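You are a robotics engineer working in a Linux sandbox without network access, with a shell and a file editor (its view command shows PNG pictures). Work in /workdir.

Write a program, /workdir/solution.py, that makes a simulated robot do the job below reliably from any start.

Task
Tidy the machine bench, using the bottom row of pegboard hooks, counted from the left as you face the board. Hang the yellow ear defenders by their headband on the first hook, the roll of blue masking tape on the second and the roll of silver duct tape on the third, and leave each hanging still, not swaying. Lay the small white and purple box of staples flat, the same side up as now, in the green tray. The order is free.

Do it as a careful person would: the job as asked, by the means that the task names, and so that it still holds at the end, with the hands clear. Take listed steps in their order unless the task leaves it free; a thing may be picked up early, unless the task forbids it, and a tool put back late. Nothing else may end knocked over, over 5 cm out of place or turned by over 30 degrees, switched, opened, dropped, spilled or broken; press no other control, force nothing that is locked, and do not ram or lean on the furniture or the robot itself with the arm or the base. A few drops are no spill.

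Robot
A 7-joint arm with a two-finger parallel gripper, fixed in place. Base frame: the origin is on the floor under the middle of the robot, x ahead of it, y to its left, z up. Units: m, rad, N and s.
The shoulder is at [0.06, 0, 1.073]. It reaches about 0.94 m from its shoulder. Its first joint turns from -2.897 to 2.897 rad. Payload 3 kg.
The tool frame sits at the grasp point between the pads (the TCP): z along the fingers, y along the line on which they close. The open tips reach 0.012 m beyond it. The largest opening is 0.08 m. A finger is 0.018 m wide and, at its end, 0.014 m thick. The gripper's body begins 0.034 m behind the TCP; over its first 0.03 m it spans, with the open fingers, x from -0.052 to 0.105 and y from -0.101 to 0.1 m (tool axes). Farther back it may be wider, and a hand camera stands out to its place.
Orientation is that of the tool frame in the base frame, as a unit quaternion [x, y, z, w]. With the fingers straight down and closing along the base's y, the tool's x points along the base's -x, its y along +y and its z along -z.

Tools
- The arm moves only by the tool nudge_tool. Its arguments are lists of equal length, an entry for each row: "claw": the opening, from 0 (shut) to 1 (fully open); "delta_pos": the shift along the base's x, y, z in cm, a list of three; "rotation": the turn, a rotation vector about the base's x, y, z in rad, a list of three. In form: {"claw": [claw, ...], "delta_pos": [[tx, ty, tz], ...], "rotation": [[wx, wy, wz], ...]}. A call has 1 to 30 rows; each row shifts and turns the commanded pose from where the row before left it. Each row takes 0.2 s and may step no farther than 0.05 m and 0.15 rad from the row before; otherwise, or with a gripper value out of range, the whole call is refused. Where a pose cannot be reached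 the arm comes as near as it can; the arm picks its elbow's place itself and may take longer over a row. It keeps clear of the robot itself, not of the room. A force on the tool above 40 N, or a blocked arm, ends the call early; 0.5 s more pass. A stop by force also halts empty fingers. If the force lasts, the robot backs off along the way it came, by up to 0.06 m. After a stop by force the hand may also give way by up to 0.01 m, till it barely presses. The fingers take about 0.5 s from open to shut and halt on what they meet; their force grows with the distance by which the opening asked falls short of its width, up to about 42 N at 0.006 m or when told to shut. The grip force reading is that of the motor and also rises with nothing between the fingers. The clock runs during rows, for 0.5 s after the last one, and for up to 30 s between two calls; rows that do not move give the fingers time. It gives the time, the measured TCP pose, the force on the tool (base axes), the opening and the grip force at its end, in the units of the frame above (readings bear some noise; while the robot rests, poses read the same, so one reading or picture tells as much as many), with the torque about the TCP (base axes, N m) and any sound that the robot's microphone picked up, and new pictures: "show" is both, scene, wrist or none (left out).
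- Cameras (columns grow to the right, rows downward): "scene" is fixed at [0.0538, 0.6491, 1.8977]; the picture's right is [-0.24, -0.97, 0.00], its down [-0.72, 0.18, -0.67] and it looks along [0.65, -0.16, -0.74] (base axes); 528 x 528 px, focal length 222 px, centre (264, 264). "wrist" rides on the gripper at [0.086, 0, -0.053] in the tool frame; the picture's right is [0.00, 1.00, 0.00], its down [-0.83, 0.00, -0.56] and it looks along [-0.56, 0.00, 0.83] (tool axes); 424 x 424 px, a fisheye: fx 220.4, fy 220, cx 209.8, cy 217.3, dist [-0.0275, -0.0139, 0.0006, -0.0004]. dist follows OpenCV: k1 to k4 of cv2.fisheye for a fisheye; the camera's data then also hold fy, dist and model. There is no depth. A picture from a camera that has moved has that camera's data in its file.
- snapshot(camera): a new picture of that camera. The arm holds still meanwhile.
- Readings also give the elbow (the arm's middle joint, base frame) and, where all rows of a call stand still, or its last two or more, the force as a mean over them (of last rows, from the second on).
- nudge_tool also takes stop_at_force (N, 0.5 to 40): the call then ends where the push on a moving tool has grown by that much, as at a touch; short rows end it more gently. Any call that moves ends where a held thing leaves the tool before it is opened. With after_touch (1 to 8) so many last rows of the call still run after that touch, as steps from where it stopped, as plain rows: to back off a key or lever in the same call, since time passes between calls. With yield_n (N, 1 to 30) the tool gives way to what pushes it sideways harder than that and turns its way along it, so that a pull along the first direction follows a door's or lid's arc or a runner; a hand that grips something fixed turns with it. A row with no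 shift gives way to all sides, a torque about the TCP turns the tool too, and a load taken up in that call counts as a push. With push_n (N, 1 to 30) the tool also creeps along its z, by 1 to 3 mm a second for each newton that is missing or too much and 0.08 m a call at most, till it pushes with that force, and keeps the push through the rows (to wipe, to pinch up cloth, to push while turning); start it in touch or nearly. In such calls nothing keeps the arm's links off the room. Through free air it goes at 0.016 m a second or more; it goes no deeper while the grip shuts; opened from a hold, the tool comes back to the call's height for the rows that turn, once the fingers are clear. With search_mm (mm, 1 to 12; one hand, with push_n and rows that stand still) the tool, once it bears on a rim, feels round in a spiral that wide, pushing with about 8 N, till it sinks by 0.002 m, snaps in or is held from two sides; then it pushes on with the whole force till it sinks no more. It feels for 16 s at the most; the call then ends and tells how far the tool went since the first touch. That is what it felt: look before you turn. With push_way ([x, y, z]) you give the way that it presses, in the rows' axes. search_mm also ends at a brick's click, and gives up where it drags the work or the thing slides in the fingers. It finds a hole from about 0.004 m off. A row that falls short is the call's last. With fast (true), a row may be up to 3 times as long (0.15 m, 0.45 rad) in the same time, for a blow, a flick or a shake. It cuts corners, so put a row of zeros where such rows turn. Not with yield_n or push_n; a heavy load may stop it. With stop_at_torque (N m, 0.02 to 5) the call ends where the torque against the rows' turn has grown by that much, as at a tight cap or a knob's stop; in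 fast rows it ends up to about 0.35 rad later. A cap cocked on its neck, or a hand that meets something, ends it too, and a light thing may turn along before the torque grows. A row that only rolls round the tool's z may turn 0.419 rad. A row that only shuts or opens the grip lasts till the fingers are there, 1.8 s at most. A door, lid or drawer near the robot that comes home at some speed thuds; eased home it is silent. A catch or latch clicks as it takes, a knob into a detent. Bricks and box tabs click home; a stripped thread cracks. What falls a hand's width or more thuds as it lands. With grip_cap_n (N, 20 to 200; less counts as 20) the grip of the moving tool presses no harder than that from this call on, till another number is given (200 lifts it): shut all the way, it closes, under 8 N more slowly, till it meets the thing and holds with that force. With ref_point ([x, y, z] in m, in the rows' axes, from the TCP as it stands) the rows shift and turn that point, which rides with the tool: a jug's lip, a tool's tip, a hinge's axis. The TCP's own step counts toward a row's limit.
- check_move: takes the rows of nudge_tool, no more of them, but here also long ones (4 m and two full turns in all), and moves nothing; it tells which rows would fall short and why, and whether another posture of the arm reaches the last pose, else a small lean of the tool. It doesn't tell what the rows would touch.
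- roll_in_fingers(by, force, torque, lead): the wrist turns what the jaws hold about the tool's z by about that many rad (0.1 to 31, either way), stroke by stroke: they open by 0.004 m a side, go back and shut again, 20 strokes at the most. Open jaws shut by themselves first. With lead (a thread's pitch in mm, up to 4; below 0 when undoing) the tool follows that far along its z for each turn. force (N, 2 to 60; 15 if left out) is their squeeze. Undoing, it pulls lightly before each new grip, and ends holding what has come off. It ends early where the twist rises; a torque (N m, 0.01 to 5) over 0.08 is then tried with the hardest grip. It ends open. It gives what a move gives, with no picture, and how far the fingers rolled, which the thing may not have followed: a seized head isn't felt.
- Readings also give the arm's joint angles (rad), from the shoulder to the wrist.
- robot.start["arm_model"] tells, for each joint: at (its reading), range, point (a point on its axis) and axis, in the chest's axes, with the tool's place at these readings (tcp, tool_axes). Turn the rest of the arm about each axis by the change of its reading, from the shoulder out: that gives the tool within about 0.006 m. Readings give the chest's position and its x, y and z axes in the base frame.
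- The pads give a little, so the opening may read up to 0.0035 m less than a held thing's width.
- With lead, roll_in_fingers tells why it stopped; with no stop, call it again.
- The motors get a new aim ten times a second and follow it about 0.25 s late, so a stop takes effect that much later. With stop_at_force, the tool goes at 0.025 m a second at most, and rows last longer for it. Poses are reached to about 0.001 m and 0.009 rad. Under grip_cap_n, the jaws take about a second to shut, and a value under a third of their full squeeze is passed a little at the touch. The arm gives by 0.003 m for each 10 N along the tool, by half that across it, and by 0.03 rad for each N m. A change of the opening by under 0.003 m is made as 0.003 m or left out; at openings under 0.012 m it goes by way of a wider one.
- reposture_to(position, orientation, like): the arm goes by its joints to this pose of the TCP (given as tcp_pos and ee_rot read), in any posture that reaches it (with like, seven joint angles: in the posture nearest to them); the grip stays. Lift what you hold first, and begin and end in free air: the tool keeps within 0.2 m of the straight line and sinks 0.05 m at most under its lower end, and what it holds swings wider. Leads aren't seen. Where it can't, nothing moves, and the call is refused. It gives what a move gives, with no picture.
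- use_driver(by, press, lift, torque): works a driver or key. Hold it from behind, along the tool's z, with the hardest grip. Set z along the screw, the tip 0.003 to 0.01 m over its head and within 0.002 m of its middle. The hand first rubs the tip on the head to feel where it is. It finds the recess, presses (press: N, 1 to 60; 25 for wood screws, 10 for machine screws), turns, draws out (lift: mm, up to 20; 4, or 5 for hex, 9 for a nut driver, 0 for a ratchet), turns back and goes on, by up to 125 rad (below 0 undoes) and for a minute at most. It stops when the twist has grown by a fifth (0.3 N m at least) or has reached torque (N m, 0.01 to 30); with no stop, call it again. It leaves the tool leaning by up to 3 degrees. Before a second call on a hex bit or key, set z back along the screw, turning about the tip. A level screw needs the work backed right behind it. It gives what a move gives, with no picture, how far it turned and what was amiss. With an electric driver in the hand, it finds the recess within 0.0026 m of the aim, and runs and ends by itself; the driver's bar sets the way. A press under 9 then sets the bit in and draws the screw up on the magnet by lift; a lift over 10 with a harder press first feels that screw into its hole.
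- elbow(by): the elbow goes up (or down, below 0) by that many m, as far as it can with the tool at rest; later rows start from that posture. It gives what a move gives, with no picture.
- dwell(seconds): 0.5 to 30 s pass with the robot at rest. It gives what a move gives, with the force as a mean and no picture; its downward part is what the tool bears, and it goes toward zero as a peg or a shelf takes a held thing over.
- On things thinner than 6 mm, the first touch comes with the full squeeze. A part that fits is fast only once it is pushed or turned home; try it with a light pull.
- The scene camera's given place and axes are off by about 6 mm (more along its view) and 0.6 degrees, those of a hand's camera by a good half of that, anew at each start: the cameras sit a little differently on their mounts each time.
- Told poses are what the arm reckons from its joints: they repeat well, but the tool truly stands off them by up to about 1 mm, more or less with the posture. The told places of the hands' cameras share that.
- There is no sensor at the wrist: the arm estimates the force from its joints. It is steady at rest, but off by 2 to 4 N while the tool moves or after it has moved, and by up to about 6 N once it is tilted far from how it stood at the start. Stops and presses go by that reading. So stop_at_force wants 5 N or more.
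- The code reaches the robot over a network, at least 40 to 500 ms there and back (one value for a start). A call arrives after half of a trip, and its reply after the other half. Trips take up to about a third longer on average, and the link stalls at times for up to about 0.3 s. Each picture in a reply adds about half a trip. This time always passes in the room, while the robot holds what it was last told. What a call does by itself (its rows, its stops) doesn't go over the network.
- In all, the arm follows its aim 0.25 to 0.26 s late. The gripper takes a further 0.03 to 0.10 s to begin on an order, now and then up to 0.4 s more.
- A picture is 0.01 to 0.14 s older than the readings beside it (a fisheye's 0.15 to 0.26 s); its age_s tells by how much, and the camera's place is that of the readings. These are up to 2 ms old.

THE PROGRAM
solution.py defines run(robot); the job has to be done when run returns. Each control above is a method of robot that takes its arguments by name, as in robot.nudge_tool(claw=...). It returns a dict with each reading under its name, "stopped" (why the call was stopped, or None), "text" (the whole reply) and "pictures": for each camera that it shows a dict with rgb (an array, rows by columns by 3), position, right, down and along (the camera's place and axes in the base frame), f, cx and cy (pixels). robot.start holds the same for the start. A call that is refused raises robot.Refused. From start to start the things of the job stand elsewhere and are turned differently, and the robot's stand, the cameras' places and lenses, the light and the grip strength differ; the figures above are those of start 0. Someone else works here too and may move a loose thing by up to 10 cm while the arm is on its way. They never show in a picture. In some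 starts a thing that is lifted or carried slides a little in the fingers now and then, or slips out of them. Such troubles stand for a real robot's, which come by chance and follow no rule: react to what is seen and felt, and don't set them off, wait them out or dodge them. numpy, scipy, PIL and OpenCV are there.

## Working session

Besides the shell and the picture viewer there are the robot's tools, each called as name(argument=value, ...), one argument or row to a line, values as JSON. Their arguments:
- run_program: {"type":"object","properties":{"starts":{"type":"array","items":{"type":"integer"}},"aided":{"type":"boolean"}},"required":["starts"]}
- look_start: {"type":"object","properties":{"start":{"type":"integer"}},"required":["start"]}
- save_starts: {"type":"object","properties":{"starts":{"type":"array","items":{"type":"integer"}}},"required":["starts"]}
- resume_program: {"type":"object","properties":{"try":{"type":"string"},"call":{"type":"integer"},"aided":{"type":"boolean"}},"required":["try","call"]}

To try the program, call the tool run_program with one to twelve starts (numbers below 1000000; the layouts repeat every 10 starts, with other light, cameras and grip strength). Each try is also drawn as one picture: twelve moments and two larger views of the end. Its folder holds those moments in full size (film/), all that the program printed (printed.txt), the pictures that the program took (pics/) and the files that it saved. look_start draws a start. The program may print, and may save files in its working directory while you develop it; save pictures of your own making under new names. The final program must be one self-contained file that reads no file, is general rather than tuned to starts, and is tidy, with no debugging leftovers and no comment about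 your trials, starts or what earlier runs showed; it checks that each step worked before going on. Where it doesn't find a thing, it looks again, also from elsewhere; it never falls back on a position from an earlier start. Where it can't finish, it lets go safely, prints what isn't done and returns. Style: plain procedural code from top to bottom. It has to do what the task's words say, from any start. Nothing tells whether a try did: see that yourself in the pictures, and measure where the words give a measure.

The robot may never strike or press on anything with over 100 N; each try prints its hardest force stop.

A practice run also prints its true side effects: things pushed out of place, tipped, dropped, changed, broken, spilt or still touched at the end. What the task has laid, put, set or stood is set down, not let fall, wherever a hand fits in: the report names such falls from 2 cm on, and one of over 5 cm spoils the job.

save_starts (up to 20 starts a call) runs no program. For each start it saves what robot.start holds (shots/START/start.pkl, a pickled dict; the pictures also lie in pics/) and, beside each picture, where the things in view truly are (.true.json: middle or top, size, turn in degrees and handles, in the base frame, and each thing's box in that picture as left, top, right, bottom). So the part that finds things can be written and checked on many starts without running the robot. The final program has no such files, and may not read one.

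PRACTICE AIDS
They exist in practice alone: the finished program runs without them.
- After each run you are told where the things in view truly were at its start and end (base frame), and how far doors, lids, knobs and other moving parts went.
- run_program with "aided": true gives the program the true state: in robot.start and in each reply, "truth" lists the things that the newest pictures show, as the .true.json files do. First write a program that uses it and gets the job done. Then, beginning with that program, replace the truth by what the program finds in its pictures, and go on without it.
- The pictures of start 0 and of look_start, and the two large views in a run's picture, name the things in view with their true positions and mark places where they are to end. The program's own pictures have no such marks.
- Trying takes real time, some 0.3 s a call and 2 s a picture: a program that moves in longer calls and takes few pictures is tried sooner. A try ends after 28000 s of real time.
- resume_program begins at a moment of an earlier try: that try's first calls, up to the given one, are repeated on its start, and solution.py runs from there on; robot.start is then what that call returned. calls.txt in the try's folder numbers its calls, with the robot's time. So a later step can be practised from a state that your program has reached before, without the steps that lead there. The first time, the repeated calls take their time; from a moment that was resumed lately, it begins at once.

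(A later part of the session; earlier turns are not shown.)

View /workdir/dev/z.png

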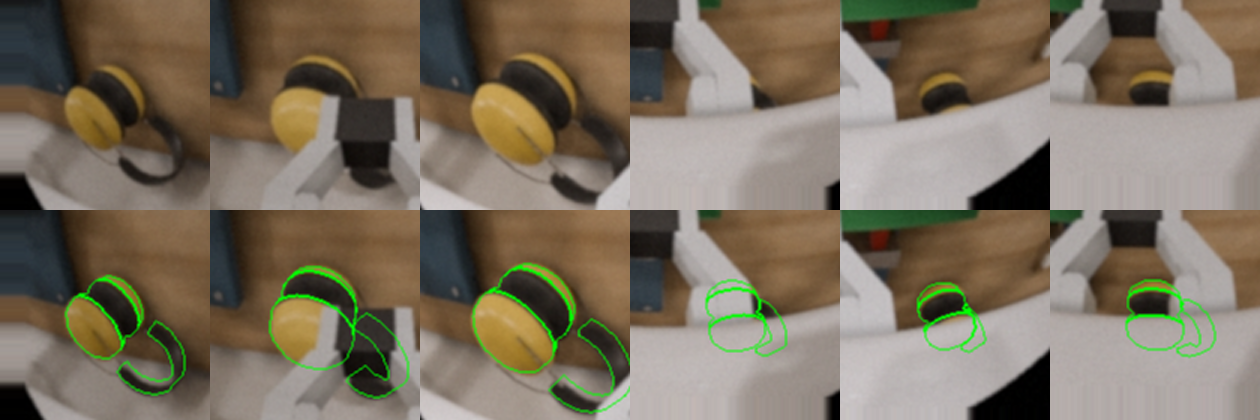

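```bash
cd /workdir/dev; wc -l src/*.py; cat src/10_head.py src/15_shapes.py
```

```text
  100 src/10_head.py
   51 src/15_shapes.py
  218 src/20_arm.py
   83 src/30_cam.py
  188 src/40_board.py
  207 src/50_find.py
  291 src/60_work.py
   78 src/90_run.py
 1216 total
"""Tidy the machine bench: hang three things on the pegboard, lay the staple box in the tray.

Poses are 4 x 4 matrices in the room frame, which is set up from the pegboard as the wrist camera
finds it: the origin lies on the floor under the board, 0.075 m left of the first hook; x points into
the wall, y to the left and z up. The state of the work is passed round as `s`.
"""
from types import SimpleNamespace

import cv2
import numpy as np
from scipy.optimize import least_squares
from scipy.spatial.distance import cdist
from scipy.spatial.transform import Rotation

X, Y, Z = np.eye(3)
inv = np.linalg.inv

BENCH_TOP = 0.88
BORER_TABLE = 0.925
# The heights on which loose things may lie, each with its x and y range.
LEVELS = {BENCH_TOP: ((-0.69, 0.0), (-1.04, -0.10)), BORER_TABLE: ((-0.60, -0.10), (-1.04, -0.66))}
HOLE_PITCH = 0.0254
# What stands round the pegboard and has to be kept clear of: x, y and z ranges.
FURNITURE = np.array([
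    [[0.0, 1.0], [-3.0, 2.0], [0.0, 3.0]],            # wall
    [[-0.105, 0.0], [-0.74, -0.17], [1.29, 1.326]],   # shelf
    [[-0.093, 0.0], [-0.50, -0.17], [1.29, 1.364]],   # jars on the shelf
    [[-0.09, 0.0], [-0.9, 0.0], [1.6, 1.8]],          # upper row of hooks
    [[-0.09, 0.0], [-0.88, -0.74], [1.40, 1.6]],      # hooks further right
    [[-0.58, -0.10], [-1.12, -0.70], [0.0, 0.925]],   # borer: base and table
    [[-0.38, -0.28], [-1.12, -0.74], [0.0, 0.975]],   # borer: fence
    [[-0.37, -0.13], [-0.95, -0.87], [0.0, 1.2]],     # borer: column and spindle
    [[-0.41, -0.11], [-0.985, -0.84], [1.15, 1.29]],  # borer: head
    [[-0.30, -0.12], [-0.985, -0.84], [1.2, 1.45]],   # borer: motor
    [[-0.54, -0.30], [-1.02, -0.97], [1.22, 1.42]],   # borer: feed lever
    [[-0.52, -0.362], [-0.243, -0.178], [0.0, 0.928]],  # nailer: body
    [[-0.52, -0.362], [-0.229, -0.192], [0.0, 0.941]],  # nailer: top of the body
    [[-0.60, -0.415], [-0.232, 0.02], [0.0, 0.93]],   # nailer: handle and magazine
    [[-0.21, -0.11], [-0.378, -0.125], [0.0, 0.899]],  # offcut
    [[-0.173, -0.135], [-0.378, -0.125], [0.0, 0.913]],  # moulding on the offcut
])
# On the way from place to place the hand also stays above the loose things and out of the hook row.
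NO_THROUGHWAY = np.vstack([FURNITURE, [[[-0.8, 0.0], [-1.2, 0.1], [0.0, 1.0]],
                                       [[-0.1, 0.0], [-0.9, 0.0], [1.3, 1.6]]]])
OPEN_SPACE = (-0.46, -0.50, 1.16), (-0.40, -0.35, 1.45)  # where the hand can turn freely: two opposite corners

EAR, BLUE, DUCT, BOX, TRAY = "ear defenders", "masking tape", "duct tape", "staple box", "tray"
SLACK = {EAR: 0.012, BLUE: 0.024, DUCT: 0.023, BOX: 0.016}  # how much wider than a grip the fingers open
SURE = {EAR: 0.6, BLUE: 0.7, DUCT: 0.7, BOX: 0.72, TRAY: 0.7}  # a likeness that leaves no doubt
# How far from the board, and how far under its hook's bar, a thing's origin is to hang.
SEAT = {EAR: (0.053, 0.130), BLUE: (0.031, 0.038), DUCT: (0.049, 0.038)}


# ---------------------------------------------------------------- geometry

def shift(*place):
    pose = np.eye(4)
    pose[:3, 3] = np.hstack(place)
    return pose


def turn(axis, angle=1.0):
    pose = np.eye(4)
    pose[:3, :3] = cv2.Rodrigues(np.asarray(axis, float) * angle)[0]
    return pose


def frame(x_axis, y_axis, z_axis):
    pose = np.eye(4)
    pose[:3, :3] = np.column_stack([x_axis, y_axis, z_axis])
    return pose


def moved(pose, points):
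    return np.asarray(points) @ pose[:3, :3].T + pose[:3, 3]


def turn_between(start, end):
    return Rotation.from_matrix(end[:3, :3] @ start[:3, :3].T).as_rotvec()


def distance(one, other):
    return np.linalg.norm(one[:3, 3] - other[:3, 3])


def box_gaps(boxes, points):
    """The distance of each point (rows) from each box (columns); below zero inside it."""
    beyond = np.maximum(boxes[:, :, 0] - points[:, None], points[:, None] - boxes[:, :, 1])
    return np.linalg.norm(np.maximum(beyond, 0), axis=2) + np.minimum(beyond.max(axis=2), 0)


def grid(xs, ys, zs):
    return np.stack(np.meshgrid(xs, ys, zs, indexing="ij"), -1).reshape(-1, 3).astype(float)


def hand_pose(place, pitch=0.0, heading=0.0, roll=0.0):
    """Fingers down and camera towards the robot; then rolled, pitched forward and turned left."""
    return shift(place) @ turn(Z, heading) @ turn(Y, -pitch) @ frame(-X, Y, -Z) @ turn(Z, roll)


# ---------------------------------------------------------------- the things

def band(colour, inner, outer, width, start=0.0, end=2 * np.pi, middle=0.0):
    """Convex pieces that make up a ring, or a part of one, round the z axis."""
    angles = np.linspace(start, end, 21)
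    return [(colour, np.array([(radius * np.cos(angle), middle + radius * np.sin(angle), z)
                               for angle in angles[i:i + 2] for radius in (inner, outer)
                               for z in (-width / 2, width / 2)])) for i in range(20)]


def cup(colour, side, sections):
    angles = np.linspace(0, 2 * np.pi, 20, endpoint=False)
    return [(colour, np.array([(side * x, 0.049 * size * np.cos(angle), 0.041 * size * np.sin(angle))
                               for x, size in sections for angle in angles]))]


def brick(colour, length, width, height):
    half = np.array([length, width, height]) / 2
    points = grid(*(np.linspace(-size, size, 2 + int(size / 0.006)) for size in half))
    return [(colour, points[np.isclose(np.abs(points), half)[:, :2].any(axis=1)])]


def shape(pieces, *lies):
    """A thing made of convex pieces, and the ways it can lie: each a turn, and how many headings look unlike."""
    colours, corners = zip(*pieces)
    return SimpleNamespace(colours=colours, points=np.vstack(corners), lies=lies,
                           cuts=np.cumsum([len(piece) for piece in corners])[:-1],
                           middles=np.array([piece.mean(axis=0) for piece in corners]))


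# z is up as a thing lies at first. The ear defenders' origin is between the cups, y towards the headband.
FLAT, ON_EDGE, ON_END = np.eye(4), turn(X, np.pi / 2), turn(Y, np.pi / 2)
SHAPES = {
    BLUE: shape(band("blue", 0.041, 0.056, 0.025) + band("any", 0.038, 0.041, 0.025), (FLAT, 1), (ON_EDGE, 18)),
    DUCT: shape(band("grey", 0.041, 0.0575, 0.048) + band("any", 0.038, 0.041, 0.048), (FLAT, 1), (ON_EDGE, 18)),
    EAR: shape(band("dark", 0.048, 0.057, 0.028, -0.35, np.pi + 0.35, 0.083)
               + [piece for side in (-1, 1) for piece in
                  cup("black", side, ((0.012, 0.88), (0.017, 0.98), (0.027, 0.98)))
                  + cup("yellow", side, ((0.027, 1.0), (0.045, 0.92), (0.056, 0.72), (0.06, 0.45)))],
               (turn(X, -0.2), 36), (ON_END, 36)),
    BOX: shape(brick("grey", 0.1, 0.04, 0.025), (FLAT, 18), (ON_EDGE, 18), (ON_END, 18)),
    TRAY: shape(brick("green", 0.2, 0.3, 0.07), (FLAT, 18)),
}


def resting(name, lie, level):
    """The pose in which a thing that is turned like `lie` touches a level."""
    lie = frame(*lie[:3, :3].T)
    return shift(0, 0, level - moved(lie, SHAPES[name].points)[:, 2].min()) @ lie
```

```bash
cd /workdir/dev; cat src/20_arm.py src/30_cam.py
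```

```text
# ---------------------------------------------------------------- the arm and its clearance

def arm_chain(s, joints):
    """The tool's pose, and a point on the axis and the axis of each joint."""
    model = s.robot.start["arm_model"]
    link = s.base @ shift(s.robot.start["chest position"]) @ frame(*s.robot.start["chest axes"])
    points, axes = [], []
    for angle, at, point, axis in zip(joints, model["at"], model["point"], model["axis"]):
        points.append(moved(link, point))
        axes.append(link[:3, :3] @ axis)
        joint = turn(axis, angle - at)
        joint[:3, 3] = point - joint[:3, :3] @ point
        link = link @ joint
    return link @ shift(model["tcp"]) @ frame(*model["tool_axes"]), np.array(points), np.array(axes)


def solve_arm(s, target, seed):
    """Joint angles for a tool pose, near the seed and with the elbow up; None if out of reach."""
    low, high = (np.array(s.robot.start["arm_model"]["range"]) + [0.08, -0.08]).T
    low[3] = 0.55  # the elbow is straight at a little less than this
    joints = np.array(seed, float)
    for step in range(60):
        tool, points, axes = arm_chain(s, joints)
        error = np.r_[target[:3, 3] - tool[:3, 3], 0.3 * turn_between(tool, target)]
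        jacobian = np.r_[np.cross(axes, tool[:3, 3] - points).T, 0.3 * axes.T]
        outside = np.clip(joints, low, high) - joints
        stiffness = 1.0 * (outside != 0)
        upright = np.array([0, 0, 2e-5, 0, 4e-6, 0, 0])
        change = np.linalg.solve(jacobian.T @ jacobian + np.diag(stiffness + upright + 2e-4),
                                 jacobian.T @ error + stiffness * outside - upright * joints)
        if np.abs(change).max() < 2e-3 and step:
            break
        joints += change * min(1.0, 0.35 / np.abs(change).max(initial=1e-9))
    return joints if np.linalg.norm(error) < 0.002 and np.abs(outside).max() < 0.02 else None


def awkwardness(s, joints):
    low, high = np.array(s.robot.start["arm_model"]["range"]).T
    near_limit = np.maximum(0, 0.45 - np.minimum(joints - low, high - joints)).sum()
    return 0.8 * abs(joints[2]) + 0.3 * abs(joints[4]) + 3 * near_limit + 2 * max(0, joints[4] - 1)


def points_down(tool):
    return tool[2, 2] < -0.4


def posture_for(s, *way):
    """The cost and the joint angles of the best posture at the first pose for going on through the others."""
    place = moved(inv(s.base), way[-1][:3, 3])
    best = (np.inf, None)
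    twists, bend = ([0], 1.4) if points_down(way[-1]) else ([0, -1.3, 1.3], 0.2)
    for wrist in grid(twists, [bend], [-2.9, -1.3, 0.3, 1.7]):
        joints, cost = [np.arctan2(place[1], place[0]), 0.1, 0, 1.7, *wrist], 0
        for target in way[::-1]:
            joints = solve_arm(s, target, joints)
            gap = arm_gap(s, joints) if s.knows_room and joints is not None else 1.0
            if joints is None or gap < 0.003:
                break
            cost = max(cost, awkwardness(s, joints) + 80 * max(0, 0.02 - gap))
        else:
            best = (cost, joints) if cost < best[0] else best
    return best


def finger_points(opening):
    """Corners of the two fingers in the tool frame: tip, slanting part and root of each."""
    outlines = [[(0, 0.012), (0.014, 0.012), (0, -0.009), (0.015, -0.009)],
                [(0, -0.009), (0.015, -0.009), (0.012, -0.027), (0.026, -0.025)],
                [(0.012, -0.027), (0.026, -0.025), (0.011, -0.036), (0.026, -0.036)]]
    return np.array([[(x, side * (opening / 2 + y), z) for y, z in outline for x in (-0.009, 0.009)]
                     for side in (-1, 1) for outline in outlines])


def hand_boxes(opening):
    """Boxes round the fingertips, the fingers' roots, the palm and the camera, in the tool frame."""
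    tips, roots = opening / 2 + 0.015, opening / 2 + 0.026
    return np.array([[[-0.009, 0.009], [-tips, tips], [-0.012, 0.012]],
                     [[-0.011, 0.011], [-roots, roots], [-0.034, -0.012]],
                     [[-0.024, 0.024], [-0.101, 0.101], [-0.05, -0.034]],
                     [[-0.032, 0.032], [-0.101, 0.101], [-0.1, -0.05]],
                     [[-0.052, 0.105], [-0.028, 0.028], [-0.1, -0.04]]])


def hand_points(opening):
    return np.vstack([grid(*(np.linspace(low, high, 2 + int((high - low) / 0.02)) for low, high in box))
                      for box in hand_boxes(opening)])


def arm_gap(s, joints):
    """The least distance of the wrist and forearm from the furniture."""
    tool, points, axes = arm_chain(s, joints)
    elbow, wrist = points[3], points[5]
    balls = [(moved(tool, (0, 0, z)), 0.05) for z in (-0.10, -0.15, -0.20, -0.25)]
    balls += [(wrist + axes[5] * 0.085 - axes[4] * back, 0.055) for back in (0, 0.1)]
    balls += [(wrist + (elbow - wrist) * share, 0.07) for share in (0, 0.25, 0.5, 0.75, 1)]
    centres, radii = map(np.array, zip(*balls))
    return (box_gaps(FURNITURE, centres) - radii[:, None]).min()


def route_gap(s, stops):
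    """What is left of the margin on the way through some postures; at its ends it may be as tight as they are."""
    outline = hand_points(0.08)
    if s.held:
        outline = np.vstack([outline, moved(s.in_hand, SHAPES[s.held].points[::5])])
    postures = np.vstack([np.linspace(one, other, 4 + int(6 * np.abs(other - one).max()))
                          for one, other in zip(stops, stops[1:])])
    hands = np.array([moved(arm_chain(s, joints)[0], outline) for joints in postures])
    gaps = np.array([min(arm_gap(s, joints), box_gaps(NO_THROUGHWAY, hand).min())
                     for joints, hand in zip(postures, hands)])
    margins = [gap + 0.1 * np.linalg.norm(hands - hand, axis=2).max(axis=1)
               for gap, hand in ((gaps[0] - 0.005, hands[0]), (max(0.02, gaps[-1] - 0.005), hands[-1]))]
    return np.min(gaps - np.minimum(np.minimum(*margins), 0.045))


# ---------------------------------------------------------------- moving

def tool_pose(s, reply=None):
    reply = reply or s.reply
    return s.base @ shift(reply["tcp_pos"]) @ turn(Rotation.from_quat(reply["ee_rot"]).as_rotvec())


def rows_through(s, targets, step):
    """Rows for nudge_tool that lead in straight lines through the poses."""
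    start, shifts, turns = inv(s.base) @ tool_pose(s), [], []
    for target in targets:
        end = inv(s.base) @ target
        way, twist = end[:3, 3] - start[:3, 3], turn_between(start, end)
        count = 1 + int(max(np.linalg.norm(way) / step, np.linalg.norm(twist) / min(0.13, 4 * step)))
        shifts += [list(100 * way / count)] * count
        turns += [list(twist / count)] * count
        start = end
    return shifts, turns


def nudge(s, shifts, turns, **options):
    claw = [s.opening / 0.08] * len(shifts)
    s.reply = s.robot.nudge_tool(claw=claw, delta_pos=shifts, rotation=turns, **options)
    TRACE(s, "nudge")
    check_hold(s)
    return s.reply["stopped"] is None


def check_hold(s):
    if s.held and s.reply["width"] < 0.01:
        name, s.held = s.held, None
        raise RuntimeError(f"the {name} slipped out of the fingers")


def glide(s, *targets, step=0.035, touch=None):
    """Move the tool in straight lines. False if it was stopped, e.g. by a push of `touch` newtons."""
    shifts, turns = rows_through(s, targets, step)
    options = {"stop_at_force": touch} if touch else {}
    return all(nudge(s, shifts[i:i + 30], turns[i:i + 30], **options) for i in range(0, len(shifts), 30))


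def set_fingers(s, opening):
    s.opening = opening
    nudge(s, [[0, 0, 0]] * 3, [[0, 0, 0]] * 3)


def way_to(s, joints, target):
    """The tool's poses on the way by the joints from here to a target."""
    return [arm_chain(s, q)[0] for q in np.linspace(s.reply["joint angles"], joints, 13)[1:-1]] + [target]


def reposture(s, joints, target):
    """Go by the joints to a tool pose. If the arm refuses, lead the tool a part of that way in rows."""
    goal, way = inv(s.base) @ target, way_to(s, joints, target)
    for first in (0, 4, 8):
        try:
            s.reply = s.robot.reposture_to(position=list(goal[:3, 3]), like=list(joints),
                                           orientation=list(Rotation.from_matrix(goal[:3, :3]).as_quat()))
            TRACE(s, f"reposture {np.round(joints, 2).tolist()}")
            break
        except s.robot.Refused as refusal:
            DEBUG("reposture refused", np.round(joints, 2).tolist(), refusal)
            if not glide(s, *way[first:first + 4]):
                break
    check_hold(s)


def drawn_in(s, joints, share):
    """A posture with the hand turned alike, but some share nearer to the open space over the bench."""
    tool = arm_chain(s, joints)[0]
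    way = np.clip(tool[:3, 3], *OPEN_SPACE) - tool[:3, 3]
    nearer = solve_arm(s, shift(share * way) @ tool, joints)
    return joints if nearer is None else nearer


def clear_route(s, start, end):
    """The postures to pass between two others: the least detour that is clear, or else the clearest."""
    best = (route_gap(s, [start, end]), [])
    for share in (0.3, 0.6, 1):
        for stops in ([(start + end) / 2], [start], [end], [start, end], [start, (start + end) / 2, end]):
            if best[0] < 0:
                route = [drawn_in(s, joints, share) for joints in stops]
                best = max(best, (route_gap(s, [start, *route, end]), route), key=lambda option: option[0])
    DEBUG("  route", len(best[1]), "gap", round(best[0], 3))
    if best[0] < -0.02:
        raise RuntimeError("there is no clear way for the arm")
    return best[1]


def travel(s, target, *onward):
    """Go through free air to a tool pose, in a posture from which the onward poses are in reach."""
    _, end = posture_for(s, target, *onward)
    if end is None:
        raise RuntimeError("a pose is out of reach")
    route = clear_route(s, np.array(s.reply["joint angles"]), end)
    for joints, pose in [(joints, arm_chain(s, joints)[0]) for joints in route] + [(end, target)]:
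        if s.held and points_down(tool_pose(s)) and points_down(target):
            glide(s, *way_to(s, joints, pose), step=0.02)
        else:
            reposture(s, joints, pose)
        if s.reply["stopped"]:
            raise RuntimeError(f"the arm was stopped on its way: {s.reply['stopped']}")


# ---------------------------------------------------------------- pictures

def look(s):
    """A new wrist picture, taken once the arm has settled."""
    nudge(s, [[0, 0, 0]], [[0, 0, 0]], show="wrist")
    return wrist_view(s, s.reply)


def wrist_view(s, reply):
    picture = reply["pictures"]["wrist"]
    told = shift(picture["position"]) @ frame(picture["right"], picture["down"], picture["along"])
    return SimpleNamespace(rgb=picture["rgb"], lens=picture, told=told, reply=reply, colours=None, load=[])


def camera_pose(s, view):
    return s.base @ view.told @ s.mount


def lens_spread(lens, angle):
    return np.polyval([*np.asarray(lens["dist"])[::-1], 1.0], np.minimum(angle, 1.4) ** 2)


def project(s, view, points):
    """Pixels at which points appear in the fisheye picture."""
    local, lens = moved(inv(camera_pose(s, view)), points), view.lens
    sideways = np.hypot(local[..., 0], local[..., 1]) + 1e-9
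    angle = np.arctan2(sideways, local[..., 2])
    scale = angle * lens_spread(lens, angle) / sideways
    return local[..., :2] * scale[..., None] * [lens["f"], lens["fy"]] + [lens["cx"], lens["cy"]]


def lens_rays(lens, pixels):
    """Unit rays through pixels, in the camera's axes."""
    flat = (pixels - [lens["cx"], lens["cy"]]) / [lens["f"], lens["fy"]]
    angle = radius = np.linalg.norm(flat, axis=-1) + 1e-9
    for _ in range(8):
        angle = radius / lens_spread(lens, angle)
    return np.concatenate([flat * (np.sin(angle) / radius)[..., None], np.cos(angle)[..., None]], -1)


def on_plane(s, view, pixels, axis, level):
    """Where the rays through pixels meet the plane on which the given coordinate is `level`."""
    camera = camera_pose(s, view)
    rays = lens_rays(view.lens, pixels) @ camera[:3, :3].T
    return camera[:3, 3] + rays * ((level - camera[axis, 3]) / rays[..., axis])[..., None]


def sample(image, pixels):
    """An image's values at an array of pixels; zero outside."""
    pixels = np.float32(pixels)
    flat = pixels if pixels.ndim == 3 else pixels.reshape(1, -1, 2)
    values = cv2.remap(image, flat, None, cv2.INTER_LINEAR)
    return values.reshape(pixels.shape[:-1] + image.shape[2:])


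def blur(image, sigma):
    return cv2.GaussianBlur(np.float32(image), (0, 0), sigma)


def open_view(s, view):
    """1 where the picture shows the room, 0 on the dark rim, the palm, the fingers and the view's load."""
    height, width = view.rgb.shape[:2]
    rays = lens_rays(view.lens, np.stack(np.meshgrid(np.arange(width), np.arange(height)), -1))
    tool = tool_pose(s, view.reply)
    camera = inv(tool) @ camera_pose(s, view)
    along = rays @ camera[:3, :3].T
    past_palm = along[..., 2] * (camera[0, 3] - 0.024) > along[..., 0] * (camera[2, 3] + 0.032)
    mask = np.uint8(past_palm & (blur(view.rgb.max(axis=2), 1.5) > 7) & (rays[..., 2] > np.cos(1.12)))
    for part in [*finger_points(view.reply["width"]), *view.load]:
        cv2.fillConvexPoly(mask, cv2.convexHull(np.int32(project(s, view, moved(tool, part)))), 0)
    return np.float32(cv2.erode(mask, np.ones((7, 7), np.uint8)))


def tints(s, rgb, sigma=0.8):
    """Red over green, green over blue, and brightness: logarithms, all zero for the palm's white."""
    red, green, blue = np.moveaxis(np.log((blur(rgb, sigma) + 2) / s.white), -1, 0).astype(np.float32)
    return red - green, green - blue, (red + green + blue) / 3


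def ramp(values, zero, one):
    return np.clip((values - zero) / (one - zero), 0, 1)
```

```bash
cd /workdir/dev; cat src/50_find.py
```

```text
# ---------------------------------------------------------------- finding the things

def colours(s, view):
    """For each colour: how well each pixel shows it, and how much better than the pixels round it."""
    if view.colours is None:
        warm, yellow, light = tints(s, view.rgb)
        brown = warm + yellow + 0.25 * np.minimum(light, 0)
        black = ramp(light, -0.7, -1.2) * ramp(brown, 0.4, 0.15) * ramp(warm, -0.2, -0.08)
        shown = {
            "blue": ramp(warm, 0, -0.25) * ramp(yellow, 0.05, -0.2),
            "green": ramp(warm, 0, -0.2) * ramp(yellow, 0.05, 0.25),
            "yellow": ramp(yellow - 1.6 * warm + 0.08 * np.minimum(light + 0.3, 0), 0.04, 0.18) * ramp(warm, 0, 0.05),
            "black": black, "dark": black,  # two names, so that cushions and headband count each by itself
            "purple": ramp(yellow - warm, -0.08, -0.2) * ramp(warm, -0.1, 0),
            "grey": ramp(brown, 0.30, 0.08) * ramp(light, -1.4, -0.9) * ramp(warm, -0.2, -0.08)}
        seen = view.seen = open_view(s, view)
        around = blur(seen, 12) + 1e-6
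        view.colours = {name: (np.float32(layer * seen), np.float32((layer - blur(layer * seen, 12) / around) * seen))
                        for name, layer in shown.items()}
    return view.colours


def paint(thing, pixels, depths, size):
    """A mask for each of a thing's colours, from the pixels of its corners; near pieces cover far ones."""
    names = sorted(set(thing.colours))
    labels = np.zeros(size, np.uint8)
    pieces = np.split(np.int32(16 * np.clip(pixels, -2000, 2000)), thing.cuts)
    for i in np.argsort(-depths):
        cv2.fillConvexPoly(labels, cv2.convexHull(pieces[i]), 1 + names.index(thing.colours[i]), shift=4)
    return {name: np.uint8(labels == 1 + i) for i, name in enumerate(names) if name != "any"}


def masks(s, view, name, pose):
    """Where a thing in this pose would show its colours in a picture."""
    thing = SHAPES[name]
    depths = np.linalg.norm(moved(pose, thing.middles) - camera_pose(s, view)[:3, 3], axis=1)
    return paint(thing, project(s, view, moved(pose, thing.points)), depths, view.rgb.shape[:2])


def halo(mask, width):
    return cv2.dilate(mask, cv2.getStructuringElement(cv2.MORPH_ELLIPSE, (2 * width + 1,) * 2)) - mask


def likeness(s, views, name, pose):
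    """From 0 to 1: do the pictures show the thing's colours inside its outline, and not round it?"""
    sums = {}
    for view in views:
        shown = colours(s, view)
        for colour, mask in masks(s, view, name, pose).items():
            sums[colour] = sums.get(colour, 1e-6) + np.array(
                [(layer * part).sum() for part in (mask, halo(mask, 8)) for layer in (shown[colour][0], view.seen)])
    return np.mean([inside / max(area, 250) - 0.7 * outside / rim for inside, area, outside, rim in sums.values()])


def label_side(s, views, pose):
    """Above zero if the box's purple label is on the broad face towards its z, below if on the other."""
    evidence = 0
    for view in views:
        x, y, z = moved(inv(pose), camera_pose(s, view)[:3, 3])
        face = grid(np.linspace(-0.045, 0.045, 31), np.linspace(-0.019, 0.019, 39), [0.0125 * np.sign(z)])
        pixels = project(s, view, moved(pose, face))
        purple = sample(colours(s, view)["purple"][0], pixels) - 0.03 * sample(view.seen, pixels)
        evidence += purple.mean() * np.sign(z) * max(0, abs(z) - 0.0125) / np.linalg.norm([x, y, z]) ** 3
    return evidence


def refine(s, views, name, start, freedoms, step=0.006, axes=np.eye(4)):
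    """Shift (freedoms 0 to 2) and turn (3 to 5) a thing along some axes until its outline fits the pictures."""
    def fit(trial):
        return sum(cv2.mean(colours(s, view)[colour][1], mask)[0] * cv2.countNonZero(mask)
                   for view in views for colour, mask in masks(s, view, name, trial).items())

    best, pose = fit(start), start
    for _ in range(30):
        before = best
        for freedom in freedoms:
            for change in np.eye(6)[freedom] * [[step], [-step]]:
                way, twist = change.reshape(2, 3) @ axes[:3, :3].T
                trial = shift(pose[:3, 3] + way) @ turn(twist / 0.06) @ shift(-pose[:3, 3]) @ pose
                score = fit(trial)
                if score > best:
                    best, pose = score, trial
                    break
        step /= 2 if best == before else 1
        if step < 0.0003:
            break
    if name in (BLUE, DUCT):  # a roll's turn about its own axis doesn't show
        pose = pose @ turn(Z, -turn_between(start, pose) @ pose[:3, 2])
    return pose


def lies_free(pose):
    """Whether a thing could lie there: over the bench and not within the furniture."""
    (front, _), (_, left) = LEVELS[BENCH_TOP]
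    return pose[0, 3] > front and pose[1, 3] < left and box_gaps(FURNITURE, pose[None, :3, 3]).min() > 0


def settle(s, views, name, guess):
    """The likeness and pose that fit best near a guess; tilted or raised only if that is clearly better."""
    pose = refine(s, views, name, guess, (0, 1, 5))
    score = likeness(s, views, name, pose)
    if 0.2 < score < 0.88 and name != TRAY:
        tilted = refine(s, views, name, pose, range(6))
        tilted_score = likeness(s, views, name, tilted) - 0.05
        score, pose = (tilted_score, tilted) if tilted_score > score else (score, pose)
    DEBUG("  settle", name, pose[:3, 3], "z", pose[:3, 2].round(2), round(np.arctan2(pose[1, 0], pose[0, 0]), 2), round(score, 2))
    return score * lies_free(pose), pose


def guesses(s, views, name, lie, headings, level):
    """The likeliest poses of a thing that lies on a level, by matching its plan with the pictures."""
    thing, rest, cell = SHAPES[name], resting(name, lie, level), 0.004
    xs, ys = (np.arange(low - 0.04, high + 0.04, cell) for low, high in LEVELS[level])
    maps = {}
    for colour in set(thing.colours) - {"any"}:
        height = moved(rest, thing.middles[np.array(thing.colours) == colour])[:, 2].mean()
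        pixels = [project(s, view, grid(xs, ys, [height]).reshape(len(xs), len(ys), 3)) for view in views]
        shown = sum(sample(colours(s, view)[colour][0], at) for view, at in zip(views, pixels))
        maps[colour] = shown / np.maximum(sum(sample(view.seen, at) for view, at in zip(views, pixels)), 1)
    half = int(np.linalg.norm(thing.points, axis=1).max() / cell) + 6
    found = []
    for heading in np.arange(headings) * np.pi / 18:
        pose = turn(Z, heading) @ rest
        plan = paint(thing, moved(pose, thing.points)[:, 1::-1] / cell + half,
                     -moved(pose, thing.middles)[:, 2], (2 * half + 1,) * 2)
        match = sum(cv2.filter2D(maps[colour], -1, mask / mask.sum() - halo(mask, 4) / halo(mask, 4).sum(),
                                 borderType=cv2.BORDER_CONSTANT)
                    for colour, mask in plan.items() if mask.any())[10:-10, 10:-10]
        for _ in range(5):
            i, j = np.unravel_index(np.argmax(match), match.shape)
            found.append((match[i, j], shift(xs[10 + i], ys[10 + j], 0) @ pose))
            match[max(0, i - 12):i + 13, max(0, j - 12):j + 13] = -1
    kept = []
    for score, pose in sorted(found, key=lambda guess: -guess[0]):
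        new = all(distance(pose, other) > 0.05 or name == EAR and pose[:3, 1] @ other[:3, 1] < 0.5 for other in kept)
        if score > 0.1 and new and lies_free(pose):
            kept.append(pose)
    return kept[:10]


def locate(s, views, name, hunch=None):
    """The likeness and the pose in which the pictures show a thing lying. A hunch is tried before a search."""
    best = (0.0, None) if hunch is None else settle(s, views, name, hunch)
    if best[0] < SURE[name]:
        to_beat = best[0] + 0.05
        found = [(likeness(s, views, name, pose), pose) for lie in SHAPES[name].lies
                 for level in ([BORER_TABLE] if name == TRAY else LEVELS) for pose in guesses(s, views, name, *lie, level)]
        for score, guess in sorted(found, key=lambda guess: -guess[0])[:4]:
            fit = settle(s, views, name, guess) if score > max(0.1, best[0] - 0.25) else best
            best = fit if fit[0] > max(best[0], to_beat) else best
    return best


def survey(s):
    """Look over the bench, from other places too if need be, and note where the loose things lie."""
    scores = {name: 0.45 for name in [*s.to_do, TRAY]}
    s.places = {name: pose for name, pose in s.places.items() if name not in scores}
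    for spots in ([(-0.46, -0.56, 1.17), (-0.46, -0.30, 1.17), (-0.275, -0.27, 1.17), (-0.275, -0.53, 1.17)],
                  [(-0.40, -0.66, 1.18), (-0.52, -0.72, 1.15), (-0.52, -0.84, 1.15)],
                  [(-0.54, -0.62, 1.15), (-0.52, -0.40, 1.13), (-0.36, -0.20, 1.13), (-0.24, -0.40, 1.12)],
                  [(-0.22, -0.50, 1.13), (-0.22, -0.66, 1.15)]):
        views = []
        for spot in spots:
            travel(s, hand_pose(spot, -0.28))
            views.append(look(s))
        for name in [name for name in scores if scores[name] < SURE[name]]:
            score, pose = locate(s, views, name)
            if score > scores[name]:
                scores[name], s.places[name] = score, same_side_up(s, views, pose) if name == BOX else pose
        DEBUG("  survey", {name: round(score, 2) for name, score in scores.items()})
        if all(scores[name] >= SURE[name] for name in scores):
            return


def same_side_up(s, views, pose):
    """The box's pose, turned over if need be so that its z points to the side that was up at first."""
    evidence = label_side(s, views, pose)
    DEBUG("  label", round(evidence, 2))
    if s.undisturbed:
        s.label_up = np.sign(evidence)
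    return pose @ turn(X, np.pi) if evidence * s.label_up < 0 else pose


def look_again(s, name):
    """Bring a thing's place up to date from a new picture. Tells how far it has moved."""
    view, before = look(s), s.places.pop(name)
    view.load = [moved(s.in_hand, SHAPES[s.held].points)] if s.held else []
    score, pose = locate(s, [view], name, before)
    if score < 0.45:
        raise RuntimeError(f"lost sight of the {name}")
    s.places[name] = same_side_up(s, [view], pose) if name == BOX else pose
    return np.abs(moved(s.places[name] - before, SHAPES[name].points)).max()


def check_in_hand(s):
    """See whether the held thing has slid or turned between the pads, and note how it sits now."""
    view, tool = look(s), tool_pose(s)
    start = tool @ s.in_hand
    pose = refine(s, [view], s.held, start, (0, 1, 2, 4), axes=tool)
    before, after = (likeness(s, [view], s.held, trial) for trial in (start, pose))
    DEBUG("  in hand", s.held, np.round([before, after], 2), "shift", (pose - start)[:3, 3] @ tool[:3, :3], "turn", turn_between(start, pose) @ tool[:3, :3])
    if after < 0.35:
        raise RuntimeError(f"the {s.held} does not sit in the fingers as it was taken")
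    if after > before + 0.03:
        s.in_hand = inv(tool) @ pose
```

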